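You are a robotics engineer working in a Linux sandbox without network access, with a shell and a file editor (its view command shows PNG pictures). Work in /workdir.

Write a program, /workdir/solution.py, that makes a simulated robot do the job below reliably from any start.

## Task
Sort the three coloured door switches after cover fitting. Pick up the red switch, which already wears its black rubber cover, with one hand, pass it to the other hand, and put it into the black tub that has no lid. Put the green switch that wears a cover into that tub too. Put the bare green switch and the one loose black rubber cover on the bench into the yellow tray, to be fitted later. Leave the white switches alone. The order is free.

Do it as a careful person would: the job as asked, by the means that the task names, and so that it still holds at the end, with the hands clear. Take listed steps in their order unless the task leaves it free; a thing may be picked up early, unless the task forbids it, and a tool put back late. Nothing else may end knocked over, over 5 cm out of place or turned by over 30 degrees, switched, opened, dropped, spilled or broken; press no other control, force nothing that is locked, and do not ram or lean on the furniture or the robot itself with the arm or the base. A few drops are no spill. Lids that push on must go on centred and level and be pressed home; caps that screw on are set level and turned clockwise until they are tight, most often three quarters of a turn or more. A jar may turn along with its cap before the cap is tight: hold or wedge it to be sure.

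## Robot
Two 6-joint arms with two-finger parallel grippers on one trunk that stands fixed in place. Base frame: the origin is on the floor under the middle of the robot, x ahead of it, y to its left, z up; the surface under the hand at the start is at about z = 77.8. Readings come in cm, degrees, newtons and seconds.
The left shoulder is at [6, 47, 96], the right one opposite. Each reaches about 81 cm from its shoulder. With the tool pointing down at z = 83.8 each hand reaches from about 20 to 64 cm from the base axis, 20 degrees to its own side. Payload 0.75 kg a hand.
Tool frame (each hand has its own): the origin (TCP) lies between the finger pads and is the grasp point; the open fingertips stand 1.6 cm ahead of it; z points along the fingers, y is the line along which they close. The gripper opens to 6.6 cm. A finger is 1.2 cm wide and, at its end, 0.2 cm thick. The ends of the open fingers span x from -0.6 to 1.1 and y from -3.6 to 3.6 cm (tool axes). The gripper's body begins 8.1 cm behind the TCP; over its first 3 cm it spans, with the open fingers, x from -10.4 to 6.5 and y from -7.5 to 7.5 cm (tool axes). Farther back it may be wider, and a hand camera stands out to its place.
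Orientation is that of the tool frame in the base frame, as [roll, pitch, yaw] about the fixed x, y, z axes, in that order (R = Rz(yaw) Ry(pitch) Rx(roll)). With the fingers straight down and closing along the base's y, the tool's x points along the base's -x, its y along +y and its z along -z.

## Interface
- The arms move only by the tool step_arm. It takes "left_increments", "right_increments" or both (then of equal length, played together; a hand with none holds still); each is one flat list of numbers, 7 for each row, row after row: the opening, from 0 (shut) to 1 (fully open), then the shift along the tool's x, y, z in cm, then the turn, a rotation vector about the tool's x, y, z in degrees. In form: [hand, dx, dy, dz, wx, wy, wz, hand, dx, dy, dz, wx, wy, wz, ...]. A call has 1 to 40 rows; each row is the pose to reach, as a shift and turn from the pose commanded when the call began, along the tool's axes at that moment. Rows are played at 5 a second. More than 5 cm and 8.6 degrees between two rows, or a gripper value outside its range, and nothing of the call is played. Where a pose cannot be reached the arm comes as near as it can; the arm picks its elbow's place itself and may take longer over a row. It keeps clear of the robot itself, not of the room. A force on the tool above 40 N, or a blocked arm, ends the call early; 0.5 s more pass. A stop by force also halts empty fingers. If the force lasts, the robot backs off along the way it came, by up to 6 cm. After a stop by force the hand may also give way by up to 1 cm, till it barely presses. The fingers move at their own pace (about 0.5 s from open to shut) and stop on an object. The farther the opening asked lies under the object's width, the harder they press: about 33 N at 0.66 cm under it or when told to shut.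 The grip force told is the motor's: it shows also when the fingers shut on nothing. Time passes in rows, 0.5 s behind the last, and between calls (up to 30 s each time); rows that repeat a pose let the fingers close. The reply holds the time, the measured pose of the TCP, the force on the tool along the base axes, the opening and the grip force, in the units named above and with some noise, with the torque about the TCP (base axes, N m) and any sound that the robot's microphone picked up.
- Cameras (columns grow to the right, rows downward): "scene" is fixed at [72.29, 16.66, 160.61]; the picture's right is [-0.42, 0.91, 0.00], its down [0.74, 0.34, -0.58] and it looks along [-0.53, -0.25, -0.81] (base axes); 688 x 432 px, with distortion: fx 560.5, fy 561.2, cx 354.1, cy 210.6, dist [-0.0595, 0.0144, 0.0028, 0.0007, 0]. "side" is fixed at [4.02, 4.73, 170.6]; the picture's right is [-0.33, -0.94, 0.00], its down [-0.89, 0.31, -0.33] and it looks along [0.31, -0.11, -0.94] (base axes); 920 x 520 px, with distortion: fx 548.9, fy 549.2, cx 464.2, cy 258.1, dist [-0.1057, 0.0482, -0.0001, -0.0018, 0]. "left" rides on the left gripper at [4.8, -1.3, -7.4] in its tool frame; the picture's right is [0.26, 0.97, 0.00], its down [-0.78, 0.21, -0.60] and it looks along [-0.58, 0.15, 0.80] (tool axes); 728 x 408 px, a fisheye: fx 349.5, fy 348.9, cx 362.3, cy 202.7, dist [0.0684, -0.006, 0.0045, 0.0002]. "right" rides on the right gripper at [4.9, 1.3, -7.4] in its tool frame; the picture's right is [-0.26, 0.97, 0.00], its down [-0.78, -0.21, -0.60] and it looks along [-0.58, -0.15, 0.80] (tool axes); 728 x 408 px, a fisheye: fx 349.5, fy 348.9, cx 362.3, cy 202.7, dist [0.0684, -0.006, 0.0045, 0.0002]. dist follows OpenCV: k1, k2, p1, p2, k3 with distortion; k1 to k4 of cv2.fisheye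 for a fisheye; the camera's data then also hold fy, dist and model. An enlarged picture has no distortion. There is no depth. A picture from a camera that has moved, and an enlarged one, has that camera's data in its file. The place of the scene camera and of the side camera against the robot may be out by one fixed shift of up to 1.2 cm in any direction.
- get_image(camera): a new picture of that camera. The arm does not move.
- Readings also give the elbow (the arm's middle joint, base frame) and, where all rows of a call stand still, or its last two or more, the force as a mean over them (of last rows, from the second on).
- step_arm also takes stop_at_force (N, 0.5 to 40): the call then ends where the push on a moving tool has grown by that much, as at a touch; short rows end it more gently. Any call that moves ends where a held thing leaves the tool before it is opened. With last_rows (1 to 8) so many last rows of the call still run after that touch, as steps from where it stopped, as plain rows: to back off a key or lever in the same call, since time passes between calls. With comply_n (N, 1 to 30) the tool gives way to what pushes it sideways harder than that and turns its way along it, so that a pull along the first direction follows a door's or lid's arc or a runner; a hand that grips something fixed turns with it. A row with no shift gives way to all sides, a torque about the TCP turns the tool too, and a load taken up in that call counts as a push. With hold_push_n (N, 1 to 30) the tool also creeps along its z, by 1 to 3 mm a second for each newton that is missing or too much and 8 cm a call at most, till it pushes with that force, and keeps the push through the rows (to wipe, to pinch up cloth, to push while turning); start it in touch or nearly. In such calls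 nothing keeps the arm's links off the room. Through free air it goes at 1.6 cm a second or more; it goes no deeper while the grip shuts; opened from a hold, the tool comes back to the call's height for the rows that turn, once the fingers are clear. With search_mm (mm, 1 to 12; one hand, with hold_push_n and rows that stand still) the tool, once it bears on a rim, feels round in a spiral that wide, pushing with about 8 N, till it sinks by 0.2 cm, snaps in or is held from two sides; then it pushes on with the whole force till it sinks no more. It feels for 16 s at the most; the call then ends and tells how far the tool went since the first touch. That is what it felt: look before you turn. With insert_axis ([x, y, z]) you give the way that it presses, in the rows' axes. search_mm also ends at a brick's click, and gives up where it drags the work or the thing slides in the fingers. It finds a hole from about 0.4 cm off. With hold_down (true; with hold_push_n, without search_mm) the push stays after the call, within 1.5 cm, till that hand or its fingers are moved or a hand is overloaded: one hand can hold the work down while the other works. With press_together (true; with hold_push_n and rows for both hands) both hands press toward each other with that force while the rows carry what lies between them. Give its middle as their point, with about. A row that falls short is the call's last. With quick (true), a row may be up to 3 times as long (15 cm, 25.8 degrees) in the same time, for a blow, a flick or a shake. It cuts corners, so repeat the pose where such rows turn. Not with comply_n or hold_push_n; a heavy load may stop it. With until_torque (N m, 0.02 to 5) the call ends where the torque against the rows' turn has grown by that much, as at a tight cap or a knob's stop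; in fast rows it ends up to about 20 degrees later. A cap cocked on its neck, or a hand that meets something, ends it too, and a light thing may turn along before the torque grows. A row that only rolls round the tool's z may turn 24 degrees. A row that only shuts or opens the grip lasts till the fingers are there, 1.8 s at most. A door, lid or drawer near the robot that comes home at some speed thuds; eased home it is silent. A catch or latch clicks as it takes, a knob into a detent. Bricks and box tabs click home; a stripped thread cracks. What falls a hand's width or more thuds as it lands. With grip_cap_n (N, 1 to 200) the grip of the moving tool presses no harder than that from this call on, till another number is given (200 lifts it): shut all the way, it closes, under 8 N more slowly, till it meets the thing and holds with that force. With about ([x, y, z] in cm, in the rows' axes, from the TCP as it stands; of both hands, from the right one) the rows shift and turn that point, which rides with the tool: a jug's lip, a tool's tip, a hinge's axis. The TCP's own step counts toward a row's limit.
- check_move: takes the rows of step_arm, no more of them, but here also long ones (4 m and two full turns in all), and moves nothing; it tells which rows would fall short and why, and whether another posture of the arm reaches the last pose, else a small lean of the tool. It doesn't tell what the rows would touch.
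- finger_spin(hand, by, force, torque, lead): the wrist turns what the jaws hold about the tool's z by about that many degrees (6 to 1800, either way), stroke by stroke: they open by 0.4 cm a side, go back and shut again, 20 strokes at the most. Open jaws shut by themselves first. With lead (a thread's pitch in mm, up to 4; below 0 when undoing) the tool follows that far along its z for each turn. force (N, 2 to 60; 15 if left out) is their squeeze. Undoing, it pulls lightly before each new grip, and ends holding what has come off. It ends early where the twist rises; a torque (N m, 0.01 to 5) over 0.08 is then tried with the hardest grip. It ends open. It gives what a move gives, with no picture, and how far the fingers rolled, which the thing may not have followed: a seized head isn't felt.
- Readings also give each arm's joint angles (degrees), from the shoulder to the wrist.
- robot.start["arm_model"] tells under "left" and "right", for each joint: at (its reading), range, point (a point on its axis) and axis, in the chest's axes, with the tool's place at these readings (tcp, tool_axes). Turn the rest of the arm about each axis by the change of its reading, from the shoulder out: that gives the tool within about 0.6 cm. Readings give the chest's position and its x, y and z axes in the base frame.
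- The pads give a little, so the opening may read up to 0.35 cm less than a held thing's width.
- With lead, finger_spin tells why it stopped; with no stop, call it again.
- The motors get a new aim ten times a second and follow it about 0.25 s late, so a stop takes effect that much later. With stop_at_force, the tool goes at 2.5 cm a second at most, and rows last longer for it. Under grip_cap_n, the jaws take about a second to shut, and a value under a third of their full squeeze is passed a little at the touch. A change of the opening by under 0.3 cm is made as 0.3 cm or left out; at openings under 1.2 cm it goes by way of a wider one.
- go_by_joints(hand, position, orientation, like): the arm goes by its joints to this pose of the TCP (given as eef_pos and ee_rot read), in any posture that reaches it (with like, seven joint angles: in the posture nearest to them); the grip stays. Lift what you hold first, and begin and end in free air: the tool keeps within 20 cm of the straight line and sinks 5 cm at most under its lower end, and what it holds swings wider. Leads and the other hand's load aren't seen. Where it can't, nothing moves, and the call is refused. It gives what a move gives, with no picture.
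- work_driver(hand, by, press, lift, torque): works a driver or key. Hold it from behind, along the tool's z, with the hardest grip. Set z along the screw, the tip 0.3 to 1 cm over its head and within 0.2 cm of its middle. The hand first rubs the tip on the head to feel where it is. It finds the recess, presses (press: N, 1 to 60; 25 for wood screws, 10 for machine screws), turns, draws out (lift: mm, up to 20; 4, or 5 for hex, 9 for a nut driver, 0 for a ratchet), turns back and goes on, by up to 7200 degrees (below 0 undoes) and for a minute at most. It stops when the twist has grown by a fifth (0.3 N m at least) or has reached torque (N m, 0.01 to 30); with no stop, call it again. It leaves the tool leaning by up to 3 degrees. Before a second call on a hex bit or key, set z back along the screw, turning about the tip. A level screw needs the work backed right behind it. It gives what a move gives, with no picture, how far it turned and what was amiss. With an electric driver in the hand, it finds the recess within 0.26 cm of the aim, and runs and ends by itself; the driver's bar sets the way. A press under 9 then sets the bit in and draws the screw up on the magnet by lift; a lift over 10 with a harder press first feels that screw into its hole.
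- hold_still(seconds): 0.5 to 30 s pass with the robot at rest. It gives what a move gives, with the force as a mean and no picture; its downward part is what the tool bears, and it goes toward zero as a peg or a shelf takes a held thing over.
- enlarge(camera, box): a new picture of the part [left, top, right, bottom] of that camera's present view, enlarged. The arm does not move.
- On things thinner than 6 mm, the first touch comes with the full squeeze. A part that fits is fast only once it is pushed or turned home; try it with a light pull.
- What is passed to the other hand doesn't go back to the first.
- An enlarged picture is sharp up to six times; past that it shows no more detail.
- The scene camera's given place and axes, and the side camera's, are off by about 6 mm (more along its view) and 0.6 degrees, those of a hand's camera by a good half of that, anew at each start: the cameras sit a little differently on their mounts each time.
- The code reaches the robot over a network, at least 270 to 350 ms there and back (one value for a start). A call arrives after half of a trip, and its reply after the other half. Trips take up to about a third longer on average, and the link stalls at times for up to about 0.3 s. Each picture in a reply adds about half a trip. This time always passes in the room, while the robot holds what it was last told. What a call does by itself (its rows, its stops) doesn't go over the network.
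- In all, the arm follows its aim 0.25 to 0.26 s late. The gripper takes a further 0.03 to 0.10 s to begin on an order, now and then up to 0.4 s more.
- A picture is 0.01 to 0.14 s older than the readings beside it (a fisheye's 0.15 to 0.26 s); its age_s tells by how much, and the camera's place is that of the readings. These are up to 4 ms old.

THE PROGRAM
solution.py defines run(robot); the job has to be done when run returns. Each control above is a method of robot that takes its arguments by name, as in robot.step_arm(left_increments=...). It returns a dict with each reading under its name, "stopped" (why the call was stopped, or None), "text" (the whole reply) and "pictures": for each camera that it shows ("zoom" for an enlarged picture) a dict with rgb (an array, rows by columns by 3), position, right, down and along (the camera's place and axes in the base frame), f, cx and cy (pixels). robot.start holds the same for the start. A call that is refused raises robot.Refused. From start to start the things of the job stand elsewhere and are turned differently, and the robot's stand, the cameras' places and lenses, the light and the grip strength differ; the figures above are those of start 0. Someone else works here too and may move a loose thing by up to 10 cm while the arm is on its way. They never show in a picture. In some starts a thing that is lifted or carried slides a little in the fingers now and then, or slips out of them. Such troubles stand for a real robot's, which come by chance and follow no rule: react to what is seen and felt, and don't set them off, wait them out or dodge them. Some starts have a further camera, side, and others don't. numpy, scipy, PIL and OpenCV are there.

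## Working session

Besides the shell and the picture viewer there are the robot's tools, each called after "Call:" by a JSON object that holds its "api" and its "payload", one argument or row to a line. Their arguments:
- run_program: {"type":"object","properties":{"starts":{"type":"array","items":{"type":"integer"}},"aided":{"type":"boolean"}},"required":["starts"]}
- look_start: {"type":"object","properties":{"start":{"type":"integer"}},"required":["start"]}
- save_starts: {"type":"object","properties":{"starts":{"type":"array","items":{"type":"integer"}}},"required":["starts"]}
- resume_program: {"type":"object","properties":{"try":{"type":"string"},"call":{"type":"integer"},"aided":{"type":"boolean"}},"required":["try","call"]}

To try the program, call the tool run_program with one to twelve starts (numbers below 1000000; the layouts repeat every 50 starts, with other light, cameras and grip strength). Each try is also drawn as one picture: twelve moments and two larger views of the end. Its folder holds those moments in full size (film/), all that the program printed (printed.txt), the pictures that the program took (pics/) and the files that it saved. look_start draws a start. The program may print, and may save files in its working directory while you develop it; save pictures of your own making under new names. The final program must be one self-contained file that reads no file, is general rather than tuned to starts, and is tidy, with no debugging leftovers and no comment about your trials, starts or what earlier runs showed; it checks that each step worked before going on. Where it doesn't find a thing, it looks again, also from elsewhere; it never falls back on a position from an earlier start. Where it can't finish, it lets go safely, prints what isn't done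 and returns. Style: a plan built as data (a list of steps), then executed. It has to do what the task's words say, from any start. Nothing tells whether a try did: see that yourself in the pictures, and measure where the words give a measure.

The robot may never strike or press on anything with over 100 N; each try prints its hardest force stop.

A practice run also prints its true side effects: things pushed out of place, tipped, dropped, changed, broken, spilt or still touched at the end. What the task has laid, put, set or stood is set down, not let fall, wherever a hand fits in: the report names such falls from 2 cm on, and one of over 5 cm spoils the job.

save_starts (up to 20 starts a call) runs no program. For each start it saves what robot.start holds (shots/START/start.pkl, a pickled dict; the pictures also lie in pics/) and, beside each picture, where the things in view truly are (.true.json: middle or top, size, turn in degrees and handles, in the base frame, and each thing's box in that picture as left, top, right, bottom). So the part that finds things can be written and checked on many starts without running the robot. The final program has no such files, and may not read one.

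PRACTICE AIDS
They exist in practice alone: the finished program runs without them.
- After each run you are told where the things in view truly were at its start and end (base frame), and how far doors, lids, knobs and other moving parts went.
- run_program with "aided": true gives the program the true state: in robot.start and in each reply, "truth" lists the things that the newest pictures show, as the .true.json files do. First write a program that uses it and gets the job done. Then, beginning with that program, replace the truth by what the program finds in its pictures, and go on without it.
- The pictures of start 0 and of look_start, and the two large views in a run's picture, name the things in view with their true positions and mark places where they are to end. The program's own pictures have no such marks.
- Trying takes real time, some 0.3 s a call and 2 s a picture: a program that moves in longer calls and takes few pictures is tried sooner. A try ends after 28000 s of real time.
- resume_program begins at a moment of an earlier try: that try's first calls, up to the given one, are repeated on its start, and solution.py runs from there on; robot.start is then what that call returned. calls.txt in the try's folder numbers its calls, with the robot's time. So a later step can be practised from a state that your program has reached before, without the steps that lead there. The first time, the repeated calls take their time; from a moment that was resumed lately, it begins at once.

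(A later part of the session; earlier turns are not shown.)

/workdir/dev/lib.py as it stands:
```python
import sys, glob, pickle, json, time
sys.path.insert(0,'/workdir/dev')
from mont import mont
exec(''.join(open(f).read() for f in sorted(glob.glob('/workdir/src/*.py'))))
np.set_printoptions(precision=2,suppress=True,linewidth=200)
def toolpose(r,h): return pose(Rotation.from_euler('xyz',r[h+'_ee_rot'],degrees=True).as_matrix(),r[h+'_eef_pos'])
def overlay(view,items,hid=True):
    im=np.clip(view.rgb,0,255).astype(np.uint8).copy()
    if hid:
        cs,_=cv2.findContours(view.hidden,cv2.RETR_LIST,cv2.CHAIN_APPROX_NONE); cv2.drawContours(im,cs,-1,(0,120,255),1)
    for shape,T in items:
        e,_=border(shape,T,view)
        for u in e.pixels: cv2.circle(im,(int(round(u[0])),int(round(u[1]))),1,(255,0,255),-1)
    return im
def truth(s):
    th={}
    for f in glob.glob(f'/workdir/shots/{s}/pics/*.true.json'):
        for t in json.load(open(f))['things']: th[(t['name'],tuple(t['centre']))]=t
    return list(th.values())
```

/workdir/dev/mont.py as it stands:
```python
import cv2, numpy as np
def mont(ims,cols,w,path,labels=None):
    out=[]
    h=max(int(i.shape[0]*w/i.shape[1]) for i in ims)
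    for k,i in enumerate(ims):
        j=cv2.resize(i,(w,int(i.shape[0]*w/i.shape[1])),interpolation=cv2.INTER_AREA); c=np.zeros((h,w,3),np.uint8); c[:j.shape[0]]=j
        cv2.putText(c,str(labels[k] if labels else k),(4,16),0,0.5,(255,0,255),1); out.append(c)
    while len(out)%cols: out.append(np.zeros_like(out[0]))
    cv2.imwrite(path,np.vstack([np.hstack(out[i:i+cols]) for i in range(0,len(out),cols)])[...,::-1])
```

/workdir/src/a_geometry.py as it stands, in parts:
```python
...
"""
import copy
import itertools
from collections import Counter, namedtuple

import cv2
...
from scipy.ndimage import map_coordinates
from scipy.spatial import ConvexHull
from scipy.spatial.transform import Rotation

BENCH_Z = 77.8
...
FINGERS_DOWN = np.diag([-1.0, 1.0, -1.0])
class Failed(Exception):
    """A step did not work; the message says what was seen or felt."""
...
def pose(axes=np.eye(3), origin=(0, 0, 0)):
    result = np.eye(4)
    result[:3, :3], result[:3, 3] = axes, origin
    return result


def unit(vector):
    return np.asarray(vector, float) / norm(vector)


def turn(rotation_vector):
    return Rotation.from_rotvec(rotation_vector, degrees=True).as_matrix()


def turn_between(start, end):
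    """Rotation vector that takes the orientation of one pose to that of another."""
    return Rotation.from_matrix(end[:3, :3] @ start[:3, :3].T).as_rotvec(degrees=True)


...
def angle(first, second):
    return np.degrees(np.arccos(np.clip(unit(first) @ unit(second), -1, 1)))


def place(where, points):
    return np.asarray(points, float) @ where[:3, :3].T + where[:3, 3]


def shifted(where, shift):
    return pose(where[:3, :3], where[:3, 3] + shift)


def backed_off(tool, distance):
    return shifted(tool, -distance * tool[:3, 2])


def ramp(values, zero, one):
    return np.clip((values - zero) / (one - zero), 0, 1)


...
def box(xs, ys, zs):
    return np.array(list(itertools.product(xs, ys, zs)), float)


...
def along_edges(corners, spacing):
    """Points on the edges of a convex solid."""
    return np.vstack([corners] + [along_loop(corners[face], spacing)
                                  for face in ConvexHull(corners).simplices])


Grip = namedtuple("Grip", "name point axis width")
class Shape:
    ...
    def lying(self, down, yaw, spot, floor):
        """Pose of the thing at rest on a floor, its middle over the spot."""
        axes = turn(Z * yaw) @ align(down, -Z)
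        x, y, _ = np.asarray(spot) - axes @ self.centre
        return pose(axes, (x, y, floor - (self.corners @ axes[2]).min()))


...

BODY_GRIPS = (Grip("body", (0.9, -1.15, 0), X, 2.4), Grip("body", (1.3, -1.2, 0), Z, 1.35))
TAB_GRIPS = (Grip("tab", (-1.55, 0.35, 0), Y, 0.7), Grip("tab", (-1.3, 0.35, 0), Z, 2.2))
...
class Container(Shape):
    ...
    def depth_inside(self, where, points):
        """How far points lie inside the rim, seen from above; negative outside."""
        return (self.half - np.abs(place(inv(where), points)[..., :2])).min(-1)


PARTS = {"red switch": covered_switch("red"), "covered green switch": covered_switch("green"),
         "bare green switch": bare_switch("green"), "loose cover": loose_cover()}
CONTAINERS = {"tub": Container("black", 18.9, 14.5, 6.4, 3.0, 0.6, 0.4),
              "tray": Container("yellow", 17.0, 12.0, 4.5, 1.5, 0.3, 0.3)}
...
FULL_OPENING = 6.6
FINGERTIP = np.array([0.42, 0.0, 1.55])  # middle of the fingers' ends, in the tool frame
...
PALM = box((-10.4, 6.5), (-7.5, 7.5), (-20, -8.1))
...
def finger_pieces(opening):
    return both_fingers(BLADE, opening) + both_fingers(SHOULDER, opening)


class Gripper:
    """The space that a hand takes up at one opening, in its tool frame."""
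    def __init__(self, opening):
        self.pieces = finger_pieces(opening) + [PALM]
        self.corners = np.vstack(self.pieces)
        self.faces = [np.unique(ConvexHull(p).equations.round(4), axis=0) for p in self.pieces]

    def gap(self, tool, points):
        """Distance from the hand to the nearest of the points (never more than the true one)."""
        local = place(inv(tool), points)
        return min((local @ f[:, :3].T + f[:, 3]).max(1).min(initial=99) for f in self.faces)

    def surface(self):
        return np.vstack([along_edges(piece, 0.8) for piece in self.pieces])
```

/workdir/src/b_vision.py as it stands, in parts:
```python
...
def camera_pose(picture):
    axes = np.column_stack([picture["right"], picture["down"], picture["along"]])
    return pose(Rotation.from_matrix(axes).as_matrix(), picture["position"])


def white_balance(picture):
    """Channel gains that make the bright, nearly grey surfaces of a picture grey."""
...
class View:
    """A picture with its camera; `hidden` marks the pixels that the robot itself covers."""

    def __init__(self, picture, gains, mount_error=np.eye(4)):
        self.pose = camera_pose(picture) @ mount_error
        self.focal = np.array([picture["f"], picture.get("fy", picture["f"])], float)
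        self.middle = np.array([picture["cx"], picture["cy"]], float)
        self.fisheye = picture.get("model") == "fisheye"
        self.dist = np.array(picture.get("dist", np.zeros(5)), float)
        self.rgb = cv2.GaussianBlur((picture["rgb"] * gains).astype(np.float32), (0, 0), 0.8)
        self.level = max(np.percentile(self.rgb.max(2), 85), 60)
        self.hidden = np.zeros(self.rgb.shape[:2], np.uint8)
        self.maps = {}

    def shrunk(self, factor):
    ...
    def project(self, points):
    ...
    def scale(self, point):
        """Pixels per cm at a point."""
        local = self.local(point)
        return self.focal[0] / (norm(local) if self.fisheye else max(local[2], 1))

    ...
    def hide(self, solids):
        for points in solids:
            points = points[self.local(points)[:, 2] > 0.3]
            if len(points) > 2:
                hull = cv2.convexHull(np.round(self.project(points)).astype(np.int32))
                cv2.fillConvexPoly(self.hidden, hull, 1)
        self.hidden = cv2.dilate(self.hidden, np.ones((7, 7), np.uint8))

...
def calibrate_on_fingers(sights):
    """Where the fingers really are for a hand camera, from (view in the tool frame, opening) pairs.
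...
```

View /workdir/view/a.png

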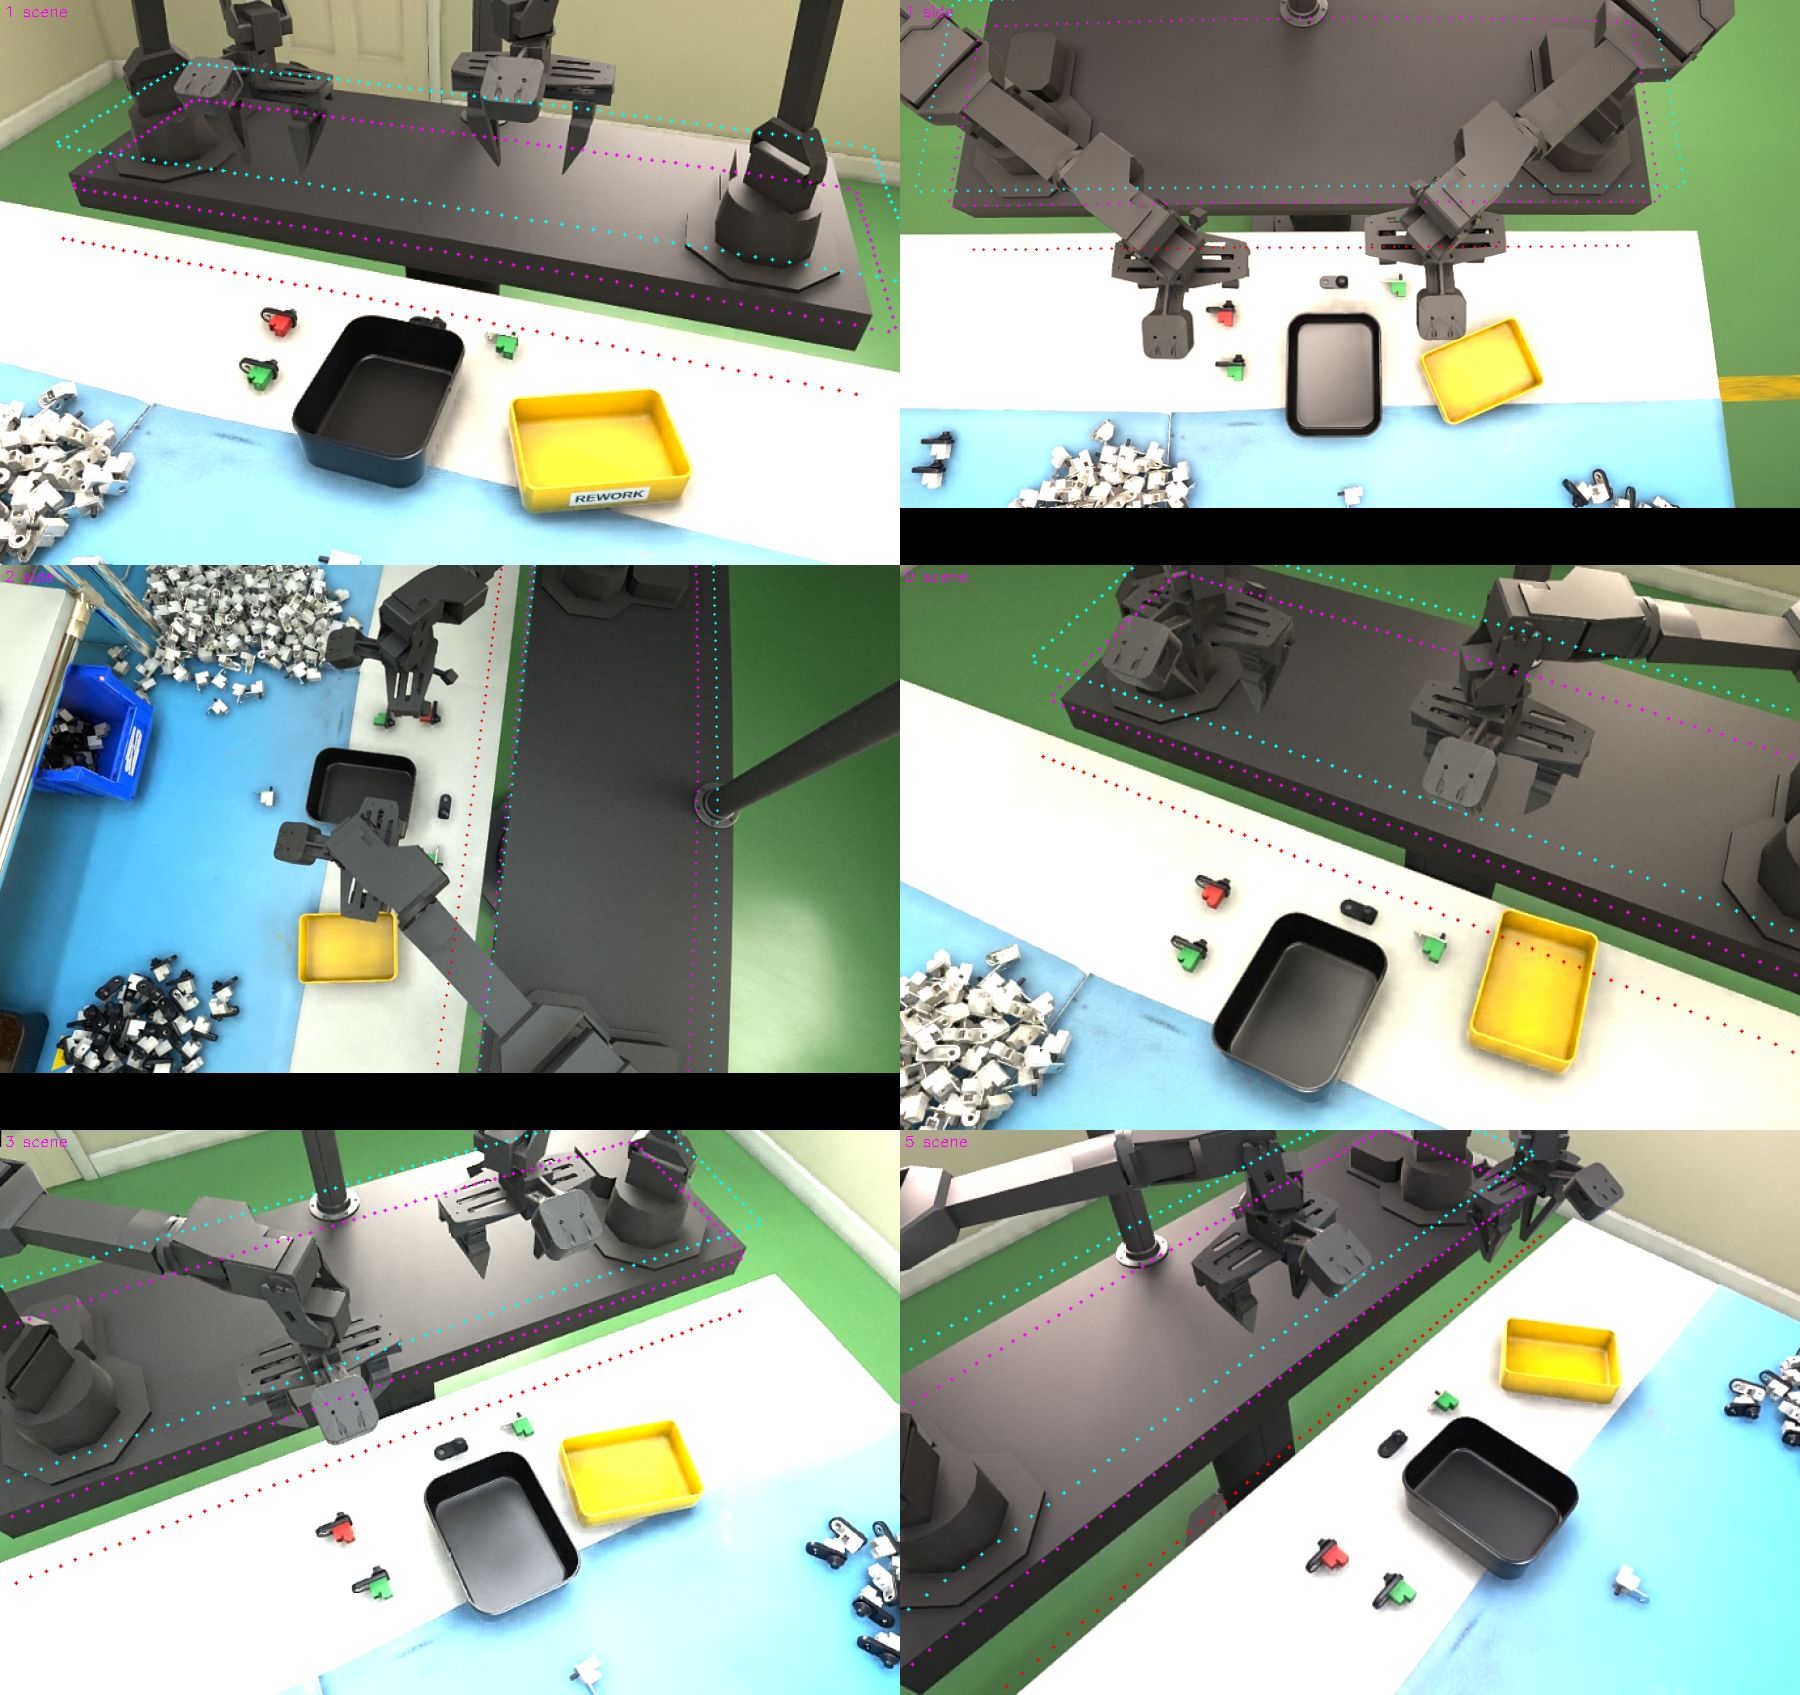

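```bash
cd /workdir && cat > src/c_robot.py <<'E'


# ---------------------------------------------------------------- arms and cameras

JOINT_LIMITS = np.array([(-120, 140), (-98, 66), (24, 155), (-140, 140), (6, 123), (-173, 173)]).T
JOINT_PLAY = np.array([0.5, 1.9, 0.9, 0.5, 0.5, 0.5])  # what friction swallows at a reversal
TRAVEL_Z = BENCH_Z + 9.0  # a hand and its load cross the bench above this, clear of every rim
GRIP_FORCE = 18
Load = namedtuple("Load", "part pose width")  # the pose is in the tool frame


class Chain:
    """Kinematics of one arm, from the model that the robot reports."""

    def __init__(self, start, hand):
        model = start["arm_model"][hand]
        chest = pose(np.transpose(start["chest axes"]), start["chest position"])
        self.used = np.ptp(model["range"], axis=1) > 0
        self.rest = np.array(model["at"])[self.used]
        self.points = place(chest, model["point"])[self.used]
        self.axes = np.array([unit(chest[:3, :3] @ a) for a in np.array(model["axis"])[self.used]])
        axes = Rotation.from_matrix(np.transpose(model["tool_axes"])).as_matrix()
        self.tool = chest @ pose(axes, model["tcp"])
        self.shoulder, elbow, wrist = self.points[[1, 2, 4]]
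        self.wrist = place(inv(self.tool), wrist)
        self.span = norm(elbow - self.shoulder) + norm(wrist - elbow)

    def forward(self, joints):
        """The tool's pose, and the point and axis of each joint."""
        link, points, axes = np.eye(4), [], []
        spins = turn(self.axes * (joints - self.rest)[:, None])
        for point, axis, spin in zip(self.points, self.axes, spins):
            points.append(place(link, point))
            axes.append(link[:3, :3] @ axis)
            link = link @ pose(spin, point - spin @ point)
        return link @ self.tool, np.array(points), np.array(axes)

    def approach(self, target, joints):
        """The joints nearest to the given ones that reach a pose, and by how much they miss it."""
        for _ in range(25):
            tool, points, axes = self.forward(joints)
            error = np.r_[target[:3, 3] - tool[:3, 3], 20 * np.radians(turn_between(tool, target))]
            if norm(error) < 0.005:
                break
            slopes = np.hstack([np.cross(axes, tool[:3, 3] - points), 20 * axes])
            step = np.degrees(np.linalg.solve(slopes @ slopes.T + np.eye(6) / 50, slopes @ error))
            joints = joints + step * min(1, 20 / np.abs(step).max())
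        return joints, norm(error)

    def solve(self, target):
        """Joints for a pose with the elbow up and the wrist unflipped, or None."""
        if norm(place(target, self.wrist) - self.shoulder) > self.span:
            return None
        tool, _, axes = self.forward(self.rest)
        seed = self.rest + np.eye(6)[5] * (turn_between(tool, target) @ axes[5])
        joints, miss = self.approach(target, seed)
        joints = (joints + 180) % 360 - 180
        within = np.array_equal(joints, np.clip(joints, *JOINT_LIMITS))
        return joints if within and miss < 0.05 else None

    def strain(self, *targets):
        """Cost of working near the joints' limits; infinite if a pose is out of reach."""
        worst = 0
        for target in targets:
            joints = self.solve(target)
            if joints is None:
                return np.inf
            worst = max(worst, 4 * ramp(np.abs(JOINT_LIMITS - joints).min(), 24, 0) ** 2)
        return worst


class Arm:
    """One arm with its gripper. Moves make up for the joints' friction and check where they end."""

    def __init__(self, robot, hand):
        self.robot, self.hand, self.chain = robot, hand, Chain(robot.start, hand)
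        self.opening, self.load, self.slack = FULL_OPENING, None, np.zeros(6)
        self.read(robot.start)
        side = np.sign(self.chain.shoulder[1])
        self.parking = pose(FINGERS_DOWN, (30, 34 * side, BENCH_Z + 28))

    def read(self, reply):
        axes = Rotation.from_euler("xyz", reply[f"{self.hand}_ee_rot"], degrees=True).as_matrix()
        self.tool = pose(axes, reply[f"{self.hand}_eef_pos"])
        self.angles = np.array(reply[f"{self.hand}_joint angles"])[self.chain.used]
        self.width = reply[f"{self.hand}_gripper_width"]

    def joints(self):
        return self.chain.approach(self.tool, self.angles)[0]

    def solids(self):
        """Convex solids that together enclose the arm."""
        _, points, _ = self.chain.forward(self.angles)
        links = [np.vstack([end + box(*[(-5, 5)] * 3) for end in points[list(ends)]])
                 for ends in ((1, 2), (2, 4), (4, 5))]
        return links + [place(self.tool, piece) for piece in finger_pieces(self.width) + [PALM]]

    def raised(self, tool):
        """The pose lifted until the hand and its load are at travel height."""
        points = Gripper.at(self.opening if self.load is None else self.load.width).corners
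        if self.load:
            points = np.vstack([points, place(self.load.pose, PARTS[self.load.part].corners)])
        return shifted(tool, Z * max(TRAVEL_Z - place(tool, points)[:, 2].min(), 0))

    def send(self, rows):
        value = self.opening / FULL_OPENING
        flat = [round(float(number), 4) for row in rows for number in (value, *row)]
        reply = self.robot.step_arm(**{f"{self.hand}_increments": flat}, grip_cap_n=GRIP_FORCE)
        self.read(reply)
        return reply["stopped"]

    def check_load(self):
        if self.load and self.width < 0.45 * self.load.width:
            part, self.load = self.load.part, None
            raise Failed(f"the {part} has left the {self.hand} hand")

    def set_opening(self, opening):
        """Open to a width, or with 0 shut the fingers, and wait till they rest."""
        self.opening = min(opening, FULL_OPENING)
        for _ in range(4):
            before = self.width
            self.send([np.zeros(6)] * 3)
            if abs(self.width - before) < 0.1 or abs(self.width - self.opening) < 0.2:
                return

    def joint_path(self, target, pace):
        """Rows of joints that carry the TCP along a straight line, easing in and out."""
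        start, goal = self.joints(), self.chain.solve(target)
        if goal is None:
            raise Failed(f"the {self.hand} hand cannot reach {target[:3, 3].round(1)}")
        line = target[:3, 3] - self.tool[:3, 3]
        blend = [self.chain.forward(start + (goal - start) * s)[0] for s in np.linspace(0, 1, 9)]
        swing = 8 * max(norm(turn_between(a, b)) for a, b in zip(blend, blend[1:]))
        count = int(1.5 * max(norm(line) / pace, swing / 4.5)) + 2
        path = []
        for time in np.linspace(0, 1, count + 1)[1:]:
            share = time * time * (3 - 2 * time)
            joints = start + (goal - start) * share
            way = pose(self.chain.forward(joints)[0][:3, :3], self.tool[:3, 3] + line * share)
            path.append(self.chain.approach(way, joints)[0])
        return path + path[-1:]

    def follow(self, path):
        """Play rows of joints, each led by the slack that its joint has to take up."""
        start = self.joints()
        slacks = [self.slack]
        for step in np.diff([start] + path, axis=0):
            slacks.append(np.clip(slacks[-1] + 15 * step, -JOINT_PLAY / 2, JOINT_PLAY / 2))
        aims = np.array([start] + path) + slacks
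        origin = inv(self.chain.forward(aims[0])[0])
        steps = [origin @ self.chain.forward(aim)[0] for aim in aims[1:]]
        stopped = self.send([np.r_[step[:3, 3], turn_between(np.eye(4), step)] for step in steps])
        now = self.joints()
        row = np.argmin(norm(aims - slacks - now, axis=1)) if stopped else -1
        stuck = np.clip(aims[row] - now, -JOINT_PLAY / 2, JOINT_PLAY / 2)
        self.slack = np.where(np.abs(now - start) > 0.3, slacks[row], stuck)
        self.check_load()
        if stopped:
            raise Failed(f"the {self.hand} arm was stopped: {stopped}")

    def miss(self, target):
        return max(norm(target[:3, 3] - self.tool[:3, 3]), norm(turn_between(self.tool, target)) / 6)

    def move(self, target, pace=2.8, tolerance=0.7, passes=3):
        for _ in range(passes):
            if self.miss(target) < tolerance:
                return
            path = self.joint_path(target, pace)
            for first in range(0, len(path), 34):
                self.follow(path[first:first + 34])
            if self.miss(target) > 2.5:
                raise Failed(f"the {self.hand} hand ends {self.miss(target):.1f} cm off its aim")

    def rise(self):
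        self.move(self.raised(self.tool), pace=1.8, tolerance=1.0)

    def travel(self, target, bend=None):
        """Rise, cross the bench (by way of a bend, if given) and come down to the target."""
        self.rise()
        if bend is not None:
            self.move(self.raised(pose(self.tool[:3, :3], bend)), tolerance=1.5)
        self.move(self.raised(target), tolerance=1.0)
        self.move(target, pace=1.8)

    def park(self):
        if self.miss(self.parking) > 2:
            self.travel(self.parking)


class Camera:
    """A fixed camera. Its views mask the arms."""

    def __init__(self, robot, name, arms):
        self.robot, self.name, self.arms = robot, name, arms
        self.gains = white_balance(robot.start["pictures"][name])
        self.lens = View(robot.start["pictures"][name], self.gains)

    def develop(self, picture):
        view = View(picture, self.gains)
        view.hide([solid for arm in self.arms for solid in arm.solids()])
        return view

    def view(self):
        return self.develop(self.robot.get_image(camera=self.name)["pictures"][self.name])

    def close_view(self, point, radius=5.0):
        """An enlarged view round a point."""
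        size = np.array(self.lens.hidden.shape[::-1])
        half = int(np.clip(radius * self.lens.scale(point), 30, size.min() / 2))
        middle = np.clip(self.lens.project(point), half, size - half).astype(int)
        corners = [int(value) for value in (*(middle - half), *(middle + half))]
        view = self.develop(self.robot.enlarge(camera=self.name, box=corners)["pictures"]["zoom"])
        return view.shrunk(min(1.0, 70 / view.scale(point)))


class HandCamera(Camera):
    """The camera on a hand. Its place on the mount is found from how it sees the fingers."""

    def __init__(self, robot, arm, other):
        super().__init__(robot, arm.hand, [other])
        self.arm = arm
        self.told_mount = self.mount = inv(arm.tool) @ self.lens.pose
        self.finger_sights = [(copy.copy(self.lens), arm.width)]

    def calibrate(self):
        picture = self.robot.get_image(camera=self.name)["pictures"][self.name]
        self.finger_sights.append((View(picture, self.gains), self.arm.width))
        for view, _ in self.finger_sights:
            view.pose = self.told_mount
        fingers, support = calibrate_on_fingers(self.finger_sights)
        self.mount = inv(fingers) @ self.told_mount
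        return support

    def develop(self, picture):
        self.arm.tool = camera_pose(picture) @ inv(self.told_mount)
        view = View(picture, self.gains)
        view.pose = self.arm.tool @ self.mount
        view.hide([place(self.arm.tool, along_edges(piece, 0.5))
                   for piece in finger_pieces(self.arm.width)])
        return view

    def close_view(self, point, radius=5.0):
        self.lens.pose = self.arm.tool @ self.mount
        return super().close_view(point, radius)
E
python3 - <<'E'
p='/workdir/src/b_vision.py'; s=open(p).read()
s=s.replace('''    def __init__(self, picture, gains, mount_error=np.eye(4)):
        self.pose = camera_pose(picture) @ mount_error
''','''    def __init__(self, picture, gains):
        self.pose = camera_pose(picture)
''')
open(p,'w').write(s)
p='/workdir/src/a_geometry.py'; s=open(p).read()
s=s.replace('''import copy
import itertools
''','''import copy
import functools
import itertools
''')
s=s.replace('''        self.faces = [np.unique(ConvexHull(p).equations.round(4), axis=0) for p in self.pieces]

''','''        self.faces = [np.unique(ConvexHull(p).equations.round(4), axis=0) for p in self.pieces]

    @staticmethod
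    @functools.lru_cache(maxsize=None)
    def at(opening):
        return Gripper(opening)

''')
s=s.replace('Grip("body", (1.3, -1.2, 0), Z, 1.35)','Grip("body", (1.35, -1.35, 0), Z, 1.35)')
open(p,'w').write(s)
E
cat > src/d_planning.py <<'E'


# ---------------------------------------------------------------- choosing poses for the hands

PAD_X = 0.3  # the middle line of the finger pads, along the tool's x
BITE = 0.9  # how far the fingertips reach past a grip point
TIP_CLEARANCE = 0.15  # between the fingertips and the surface under a part
JAW_ROOM = 1.9  # how much wider than a part the fingers come down round it
RELEASE_ROOM = 1.3
LOOK_DISTANCE = 12
Grasp = namedtuple("Grasp", "grip pose")  # the tool's pose in the part's frame


def cheapest(options, further_cost):
    """The best of (cost, option) pairs and its whole cost; None if there is no possible one."""
    best, least = None, np.inf
    for cost, option in sorted(options, key=lambda pair: pair[0]):
        if cost >= least:
            break
        cost += further_cost(option)
        if cost < least:
            best, least = option, cost
    return best, least


def crowding(gap, wanted):
    return np.inf if gap < 0.2 else 6 * ramp(gap, wanted, 0) ** 2


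def nearest_gap(first, second):
    return cKDTree(first).query(second)[0].min() if len(first) else np.inf


def looking_at(point, axes, distance=LOOK_DISTANCE):
    """Tool pose from which the hand camera sees a point in the clear, ahead of the fingers."""
    return pose(axes, point - axes @ (-0.2 * distance, 0, distance))


def leaning_hands(tilts, yaws):
    """(tilt, tool axes) for fingers that point down or lean in one of eight directions."""
    for tilt, yaw in itertools.product(tilts, yaws):
        for heading in range(0, 360, 45) if tilt else [0]:
            yield tilt, turn(turn(Z * heading) @ X * tilt) @ turn(Z * yaw) @ FINGERS_DOWN


def plan_look(arm, point, distance):
    options = [(tilt / 15 + norm(turn_between(arm.tool, pose(axes))) / 180,
                looking_at(point, axes, distance))
               for tilt, axes in leaning_hands((0, 15, 30, 40), range(0, 360, 90))]
    return cheapest(options, lambda tool: arm.chain.strain(arm.raised(tool)))[0]


def grasp_along(grip, across, along):
    axes = np.column_stack([np.cross(across, along), across, along])
    return Grasp(grip, pose(axes, grip.point - axes @ (PAD_X, 0, FINGERTIP[2] - BITE)))


def awkwardness(shape, grasp):
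    """Cost of fingers that meet the part elsewhere than at the grip, or would hit it coming in."""
    closed = Gripper.at(grasp.grip.width).gap(grasp.pose, shape.surface)
    opened = Gripper.at(min(grasp.grip.width + JAW_ROOM, FULL_OPENING)).gap(grasp.pose, shape.surface)
    return 8 * max(-closed, 0) + crowding(opened, 1.0)


def resting_down(shape, where):
    """The way down in a lying part's own frame: its nearest resting side's, if that is near."""
    down = where[:3, :3].T @ -Z
    nearest = min(shape.downs, key=lambda side: angle(side, down))
    return unit(nearest) if angle(nearest, down) < 12 else down


def grasps_from_above(shape, where, names):
    """(cost, grasp) pairs for a lying part, with the fingertips just clear of the surface."""
    down = resting_down(shape, where)
    floor = (shape.corners @ down).max()
    leans = (0, 12, -12, 24, -24, 35, -35)
    for grip, side, lean in itertools.product(shape.grips, (1, -1), leans):
        across = side * grip.axis
        if grip.name in names and abs(across @ down) < 0.6:
            along = turn(across * lean) @ unit(down - across * (across @ down))
            grasp = grasp_along(grip, across, along)
            tips = place(grasp.pose, Gripper.at(grip.width + JAW_ROOM).corners)
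            lift = max((tips @ down).max() - floor + TIP_CLEARANCE, 0) / (along @ down)
            if lift < BITE + 0.25:
                cost = names[grip.name] + (angle(along, down) / 20) ** 2 + lift
                yield cost, Grasp(grip, backed_off(grasp.pose, lift))


def plan_grasp(arm, shape, where, names, obstacles, failed):
    """Best grasp of a lying part among the named grips (name: cost), unlike those that failed."""
    def further_cost(grasp):
        tool, hand = where @ grasp.pose, Gripper.at(min(grasp.grip.width + JAW_ROOM, FULL_OPENING))
        way = [tool, backed_off(tool, 3), backed_off(tool, 6), shifted(tool, 3 * Z)]
        look = looking_at(place(where, shape.centre), tool[:3, :3])
        return (crowding(min(hand.gap(step, obstacles) for step in way), 1.6)
                + awkwardness(shape, grasp) + norm(turn_between(arm.tool, tool)) / 300
                + sum(norm(turn_between(grasp.pose, other.pose)) < 20 for other in failed)
                + arm.chain.strain(tool, arm.raised(tool), look))

    return cheapest(grasps_from_above(shape, where, names), further_cost)


def plan_set_down(arm, load, spots, walls, neighbours):
    """Tool pose that lays a load on one of the (cost, floor point) spots, as flat as can be."""
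    shape, hand = PARTS[load.part], Gripper.at(load.width + RELEASE_ROOM)
    corners, centre = place(load.pose, shape.corners), place(load.pose, shape.centre)
    body = place(load.pose, shape.surface[::5])
    options = []
    for tilt, axes in leaning_hands((0, 12, 24, 34), range(0, 360, 30)):
        offset = axes @ centre
        offset[2] = (np.vstack([corners, hand.corners]) @ axes[2]).min()
        drop = centre @ axes[2] - offset[2]
        cost = 1.5 * drop + (tilt / 30) ** 2 + norm(turn_between(arm.tool, pose(axes))) / 200
        options += [(cost + extra, pose(axes, spot - offset)) for extra, spot in spots]

    def further_cost(tool):
        if not arm.chain.within_span(shifted(tool, 9 * Z)):
            return np.inf
        part = place(tool, body)
        cost = crowding(min(hand.gap(tool, walls), hand.gap(shifted(tool, 3 * Z), walls),
                            nearest_gap(walls[:, :2], part[:, :2])), 3.0)
        cost += 5 * ramp(min(hand.gap(tool, neighbours), nearest_gap(neighbours, part)), 2.0, 0) ** 2
        return cost + arm.chain.strain(tool, shifted(tool, 9 * Z)) if cost < np.inf else cost

    return cheapest(options, further_cost)


def spots_inside(container, where):
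    """Floor points of a container, best a little off the middle so that two parts have room."""
    length, width = container.half - 4
    return [(0.25 * abs(abs(x) - 3) + 0.1 * abs(y), place(where, (x, y, container.floor)))
            for x in np.linspace(-length, length, 7) for y in np.linspace(-width, width, 3)]


def plan_meeting(giver, taker, spots, obstacles):
    """Where the giver holds its load out, and the taker's grasp: the hands meet in a V."""
    load, shape = giver.load, PARTS[giver.load.part]
    holding, giver_hand = inv(load.pose), Gripper.at(load.width + RELEASE_ROOM)
    in_the_way = place(holding, giver_hand.surface())
    grasps = []
    for grip, side, roll in itertools.product(BODY_GRIPS, (1, -1), range(0, 360, 15)):
        grasp = grasp_along(grip, side * grip.axis, turn(grip.axis * roll) @ Y)
        along, spread = grasp.pose[:3, 2], angle(grasp.pose[:3, 2], holding[:3, 2])
        if 70 < spread < 125:
            hand = Gripper.at(grip.width + JAW_ROOM)
            boot_first = 4 * max(along[1], 0)
            grasps.append((awkwardness(shape, grasp) + boot_first + abs(spread - 90) / 30
                           + crowding(hand.gap(grasp.pose, in_the_way), 1.2), grasp))
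    sideways = unit(giver.chain.shoulder - taker.chain.shoulder)
    options = []
    for cost, grasp in sorted(grasps, key=lambda pair: pair[0])[:4]:
        giving, taking = holding[:3, 2], grasp.pose[:3, 2]
        for heading, lean in itertools.product((0, 20, -20), (0, 12, -12)):
            level = Rotation.align_vectors([-Z, sideways], [unit(giving + taking), unit(taking - giving)])
            axes = turn(Z * heading) @ turn(X * lean) @ level[0].as_matrix()
            for extra, spot in spots:
                part = giver.raised(pose(axes, spot - axes @ shape.centre) @ holding) @ load.pose
                options.append((cost + extra + (abs(heading) + abs(lean)) / 40, (part, grasp)))

    def further_cost(option):
        part, grasp = option
        giving, taking = part @ holding, part @ grasp.pose
        gap = min(giver_hand.gap(giving, obstacles), Gripper.at(FULL_OPENING).gap(taking, obstacles))
        return (crowding(gap, 2.5) + giver.chain.strain(giving, backed_off(giving, 7))
                + taker.chain.strain(taking, looking_at(part[:3, 3], taking[:3, :3])))

    return cheapest(options, further_cost)


def plan_bend(start, end, container, where):
    """A point to go by so that a load stays away from above a container; None if there is no need."""
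    def cost(bend):
        way = np.vstack([np.linspace(start, bend, 12), np.linspace(bend, end, 12)])
        return (norm(bend - start) + norm(end - bend)
                + 4 * max(container.depth_inside(where, way).max() + 5, 0))

    corners = place(where, box(*[(-half - 5, half + 5) for half in container.half], [0]))
    bends = [np.r_[corner[:2], start[2]] for corner in corners if corner[0] > min(start[0], end[0]) - 1]
    best = min([start] + bends, key=cost)
    return best if cost(best) < cost(start) - 1 else None
E
python3 - <<'E'
p='/workdir/src/c_robot.py'; s=open(p).read()
s=s.replace('''    def solve(self, target):
        """Joints for a pose with the elbow up and the wrist unflipped, or None."""
        if norm(place(target, self.wrist) - self.shoulder) > self.span:
            return None
''','''    def within_span(self, target):
        return norm(place(target, self.wrist) - self.shoulder) < self.span

    def solve(self, target):
        """Joints for a pose with the elbow up and the wrist unflipped, or None."""
        if not self.within_span(target):
            return None
''')
s=s.replace("self.span = norm(elbow - self.shoulder) + norm(wrist - elbow)","self.span = 0.995 * (norm(elbow - self.shoulder) + norm(wrist - elbow))")
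open(p,'w').write(s)
p='/workdir/src/a_geometry.py'; s=open(p).read()
s=s.replace("from scipy.spatial import ConvexHull\n","from scipy.spatial import ConvexHull, cKDTree\n")
open(p,'w').write(s)
E
cat > dev/t7.py <<'E'
from lib import *
class R: pass
def desc(arm,T):
    q=arm.chain.solve(T); return f"{arm.hand} at {T[:3,3]} z{T[:3,2]} y{T[:3,1]} q{None if q is None else q.round(0)}"
seen=set()
for s in range(40):
    st=pickle.load(open(f'shots/{s}/start.pkl','rb')); th=truth(s)
    tub=[t for t in th if t['name']=='upper black tub'][0]; tray=[t for t in th if t['name']=='yellow rework tray'][0]
    key=tuple(np.round(tub['centre'][:2]))
    if key in seen: continue
    seen.add(key); print('=====',s,key,tray['centre'],tray['yaw'])
    r=R(); r.start=st; L,Rt=Arm(r,'left'),Arm(r,'right'); L.tool=L.parking; Rt.tool=Rt.parking
    off=np.array([*(np.array(tub['centre'][:2])-(45.5,-4.1)),0])
    C={'tub':pose(np.eye(3),(*tub['centre'][:2],BENCH_Z)),'tray':pose(turn(Z*tray['yaw']),(*tray['centre'][:2],BENCH_Z))}
    obst=np.vstack([place(C[n],CONTAINERS[n].surface) for n in C])
    inside={'tub':np.zeros((0,3)),'tray':np.zeros((0,3))}
    for name,spot,down,arm,names,dest in (('bare green switch',(30.8,5.6),Z,L,{'body':0},'tray'),('loose cover',(30,-4.4),-Y,L,{'middle':0,'ends':2,'tab':0},'tray'),('red switch',(35.8,-23.4),Z,Rt,{'tab':0},'tub'),('covered green switch',(44.8,-21.4),Z,Rt,{'body':0,'tab':1},'tub')):
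        sh=PARTS[name]; W=sh.lying(down,90,np.r_[spot,0]+off,BENCH_Z)
        if down is Z: W=sh.lying(-Z,90,np.r_[spot,0]+off,BENCH_Z)
        t0=time.time(); g,c=plan_grasp(arm,sh,W,names,obst,[])
        print(name,f'grasp {g.grip.name} cost {c:.2f} {time.time()-t0:.1f}s',desc(arm,W@g.pose))
        arm.load=Load(name,inv(g.pose),g.grip.width); arm.tool=arm.raised(W@g.pose)
        if name=='red switch':
            t0=time.time()
            spots=[(0.03*abs(y),np.array([30+off[0],y,BENCH_Z])) for y in range(-12,17,4)]
            (P,g2),c=plan_meeting(Rt,L,spots,obst)
            print(f'   meet cost {c:.2f} {time.time()-t0:.1f}s grip {g2.grip.axis} along {g2.pose[:3,2]} x {g2.pose[:3,0]}\n    ',desc(Rt,P@g.pose),'\n    ',desc(L,P@g2.pose))
            arm.load=None; arm.tool=arm.parking; arm=L; arm.load=Load(name,inv(g2.pose),g2.grip.width); arm.tool=P@g2.pose
        t0=time.time()
        T,c=plan_set_down(arm,arm.load,spots_inside(CONTAINERS[dest],C[dest]),place(C[dest],CONTAINERS[dest].surface),inside[dest])
        if T is None: print('   NO PUT')
        else:
            P=T@arm.load.pose; inside[dest]=place(P,sh.surface)
            print(f'   put cost {c:.2f} {time.time()-t0:.1f}s in cont {place(inv(C[dest])@P,sh.centre)} gap {Gripper.at(arm.load.width+RELEASE_ROOM).gap(T,obst):.1f}',desc(arm,T))
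        arm.load=None; arm.tool=arm.parking
E
python3 dev/t7.py
```

```text
===== 0 (np.float64(46.0), np.float64(-4.0)) [32.0, 19.4, 80.0] 5.0
bare green switch grasp body cost 2.56 0.0s left at [31.45  6.5  79.63] z[-0.21  0.   -0.98] y[-0. -1.  0.] q[  54.   42.   79.   11.   67. -131.]
   put cost 2.32 0.6s in cont [1.5  0.   1.28] gap 2.8 left at [32.59 19.96 80.17] z[ 0.  0. -1.] y[ 1. -0.  0.] q[ 46.  22. 113.  -0.  45. -44.]
loose cover grasp middle cost 2.00 0.0s left at [30.   -3.82 79.42] z[ 0.   -0.21 -0.98] y[-1.  0. -0.] q[ 63.  46.  71.   7.  52. 149.]
   put cost 5.18 9.8s in cont [-4.5  -0.    1.35] gap 1.3 left at [27.99 19.33 79.79] z[-0.15 -0.15 -0.98] y[-0.5   0.86 -0.05] q[ 45.  20. 120.  18.  42.  61.]
red switch grasp tab cost 2.02 0.0s right at [ 35.24 -24.8   79.63] z[ 0.    0.21 -0.98] y[-1.  0.  0.] q[ 32.  19. 122.  18.  34. -73.]
   meet cost 1.36 0.1s grip [0. 0. 1.] along [-1.  0.  0.] x [ 0.  1. -0.]
     right at [29.45 -1.54 88.47] z[-0.    0.78 -0.63] y[-1. -0.  0.] q[  52.   21.  113.   86.   29. -112.] 
     left at [31.45  1.55 90.04] z[-0.   -0.78 -0.63] y[-0.    0.63 -0.78] q[ 50.  21. 109.  79.  31. -15.]
   put cost 6.21 1.8s in cont [-1.82  0.    2.67] gap 1.6 left at [43.17 -2.14 81.89] z[ 0.29 -0.29 -0.91] y[-0.96 -0.04 -0.29] q[ 54.  47.  66.  -5.  43. 147.]
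covered green switch grasp body cost 2.75 0.1s right at [ 46.17 -20.5   79.48] z[-0.21  0.   -0.98] y[0. 1. 0.] q[31. 44. 74.  6. 72. 28.]
   put cost 5.27 4.9s in cont [ 3.63 -0.    1.94] gap 2.0 right at [50.21 -3.35 80.88] z[ 0.15  0.15 -0.98] y[-0.01  0.99  0.15] q[45. 58. 44.  0. 66. 45.]
===== 1 (np.float64(46.0), np.float64(6.0)) [45.1, 29.5, 80.2] 112.0
bare green switch grasp body cost 2.56 0.0s left at [31.45 16.5  79.63] z[-0.21  0.   -0.98] y[-0. -1.  0.] q[  46.   30.  102.   10.   57. -140.]
   put cost 2.00 0.2s in cont [-1.5  -0.    1.28] gap 3.0 left at [45.58 29.1  80.17] z[ 0.  0. -1.] y[ 0.5  -0.87  0.  ] q[  24.   30.   99.   -0.   51. -126.]
loose cover grasp middle cost 1.65 0.0s left at [30.    5.9  79.48] z[ 0. -0. -1.] y[-1.  0. -0.] q[ 60.  37.  87.   0.  56. 150.]
   put cost 4.58 7.7s in cont [4.5  0.   1.28] gap 1.2 left at [43.41 33.97 79.78] z[ 0.  0. -1.] y[-1.  0.  0.] q[ 19.  25. 109.   0.  46. 109.]
red switch grasp tab cost 2.02 0.0s right at [ 35.24 -14.8   79.63] z[ 0.    0.21 -0.98] y[-1.  0.  0.] q[ 44.  27. 107.  14.  38. -57.]
   meet cost 1.35 0.1s grip [0. 0. 1.] along [-1.  0.  0.] x [ 0.  1. -0.]
     right at [29.45 -1.54 88.47] z[-0.    0.78 -0.63] y[-1. -0.  0.] q[  52.   21.  113.   86.   29. -112.] 
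     left at [31.45  1.55 90.04] z[-0.   -0.78 -0.63] y[-0.    0.63 -0.78] q[ 50.  21. 109.  79.  31. -15.]
   put cost 4.44 0.2s in cont [-3.63 -0.    2.9 ] gap 2.9 left at [43.12  6.62 82.7 ] z[ 0.  0. -1.] y[-0.5   0.87  0.  ] q[47. 48. 60.  0. 72. 77.]
covered green switch grasp tab cost 3.02 0.1s right at [ 44.24 -12.8   79.63] z[ 0.    0.21 -0.98] y[-1.  0.  0.] q[ 38.  39.  84.  12.  50. -59.]
   put cost 10.50 1.5s in cont [ 1.82 -3.25  2.46] gap 1.0 right at [46.85  3.64 81.52] z[ 0.29  0.29 -0.91] y[0.81 0.44 0.39] q[ 52.  56.  50.  -4.  50. 114.]
===== 3 (np.float64(46.0), np.float64(1.0)) [44.3, 21.1, 80.2] -103.0
bare green switch grasp body cost 2.56 0.0s left at [31.45 11.5  79.63] z[-0.21  0.   -0.98] y[-0. -1.  0.] q[  50.   35.   92.   10.   61. -136.]
   put cost 1.97 0.2s in cont [1.5  0.   1.28] gap 2.7 left at [44.39 20.54 80.17] z[ 0.  0. -1.] y[-0. -1.  0.] q[  35.   35.   90.   -0.   55. -145.]
loose cover grasp middle cost 1.77 0.0s left at [30.    0.9  79.48] z[ 0. -0. -1.] y[-1.  0. -0.] q[ 62.  45.  73.   0.  63. 152.]
   put cost 4.75 8.7s in cont [-4.5  -0.    1.28] gap 1.2 left at [45.46 25.74 79.78] z[ 0.  0. -1.] y[-0.87  0.5   0.  ] q[28. 32. 95.  0. 52. 88.]
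red switch grasp tab cost 2.02 0.0s right at [ 35.24 -19.8   79.63] z[ 0.    0.21 -0.98] y[-1.  0.  0.] q[ 38.  23. 115.  16.  36. -64.]
   meet cost 1.35 0.1s grip [0. 0. 1.] along [-1.  0.  0.] x [ 0.  1. -0.]
     right at [29.45 -1.54 88.47] z[-0.    0.78 -0.63] y[-1. -0.  0.] q[  52.   21.  113.   86.   29. -112.] 
     left at [31.45  1.55 90.04] z[-0.   -0.78 -0.63] y[-0.    0.63 -0.78] q[ 50.  21. 109.  79.  31. -15.]
   put cost 4.73 0.3s in cont [-1.82  0.    2.82] gap 2.7 left at [43.41  2.62 82.36] z[ 0.15 -0.15 -0.98] y[-0.99 -0.01 -0.15] q[ 50.  46.  64.  -1.  57. 141.]
covered green switch grasp tab cost 3.02 0.1s right at [ 44.24 -17.8   79.63] z[ 0.    0.21 -0.98] y[-1.  0.  0.] q[ 33.  34.  93.  14.  47. -66.]
   put cost 7.21 3.2s in cont [ 3.63 -0.    1.79] gap 1.1 right at [48.58 -0.62 80.01] z[ 0.    0.41 -0.91] y[-1.  0.  0.] q[ 42.  58.  49.  21.  58. -57.]
===== 5 (np.float64(50.0), np.float64(1.0)) [44.5, 28.6, 80.0] -148.0
bare green switch grasp body cost 2.56 0.0s left at [36.45 11.5  79.63] z[-0.21  0.   -0.98] y[-0. -1.  0.] q[  46.   41.   81.    9.   67. -139.]
   put cost 2.15 0.3s in cont [ 1.5  -0.    1.28] gap 3.0 left at [44.22 27.88 80.17] z[ 0.  0. -1.] y[-0.87 -0.5   0.  ] q[ 27.  29. 101.   0.  50. 146.]
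loose cover grasp middle cost 1.89 0.0s left at [35.    1.18 79.42] z[ 0.   -0.21 -0.98] y[-1.  0. -0.] q[ 55.  43.  77.   9.  50. 140.]
   put cost 5.20 9.5s in cont [-4.5   0.    1.35] gap 1.5 left at [48.   30.51 79.79] z[ 0.15  0.15 -0.98] y[ 0.86 -0.5   0.05] q[ 26.  31.  99. -16.  47. -83.]
red switch grasp tab cost 2.02 0.0s right at [ 40.24 -19.8   79.63] z[ 0.    0.21 -0.98] y[-1.  0.  0.] q[ 34.  28. 105.  15.  41. -67.]
   meet cost 1.34 0.1s grip [0. 0. 1.] along [-1.  0.  0.] x [ 0.  1. -0.]
     right at [34.45 -1.54 88.47] z[-0.    0.78 -0.63] y[-1. -0.  0.] q[  46.   26.  104.   78.   33. -106.] 
     left at [36.45  1.55 90.04] z[-0.   -0.78 -0.63] y[-0.    0.63 -0.78] q[ 44.  26. 100.  71.  36. -10.]
   put cost 5.74 1.5s in cont [-1.82  0.    2.82] gap 2.7 left at [48.41  2.62 82.36] z[ 0.15 -0.15 -0.98] y[-0.99 -0.01 -0.15] q[ 46.  55.  48.  -0.  65. 136.]
covered green switch grasp tab cost 3.02 0.1s right at [ 49.24 -17.8   79.63] z[ 0.    0.21 -0.98] y[-1.  0.  0.] q[ 30.  41.  80.  13.  54. -67.]
   put cost 10.25 1.8s in cont [ 1.82 -3.25  2.55] gap 1.0 right at [53.04 -1.94 81.8 ] z[ 0.29  0.29 -0.91] y[ 0.85 -0.52  0.11] q[ 44.  56.  50.   1.  51. 163.]
```

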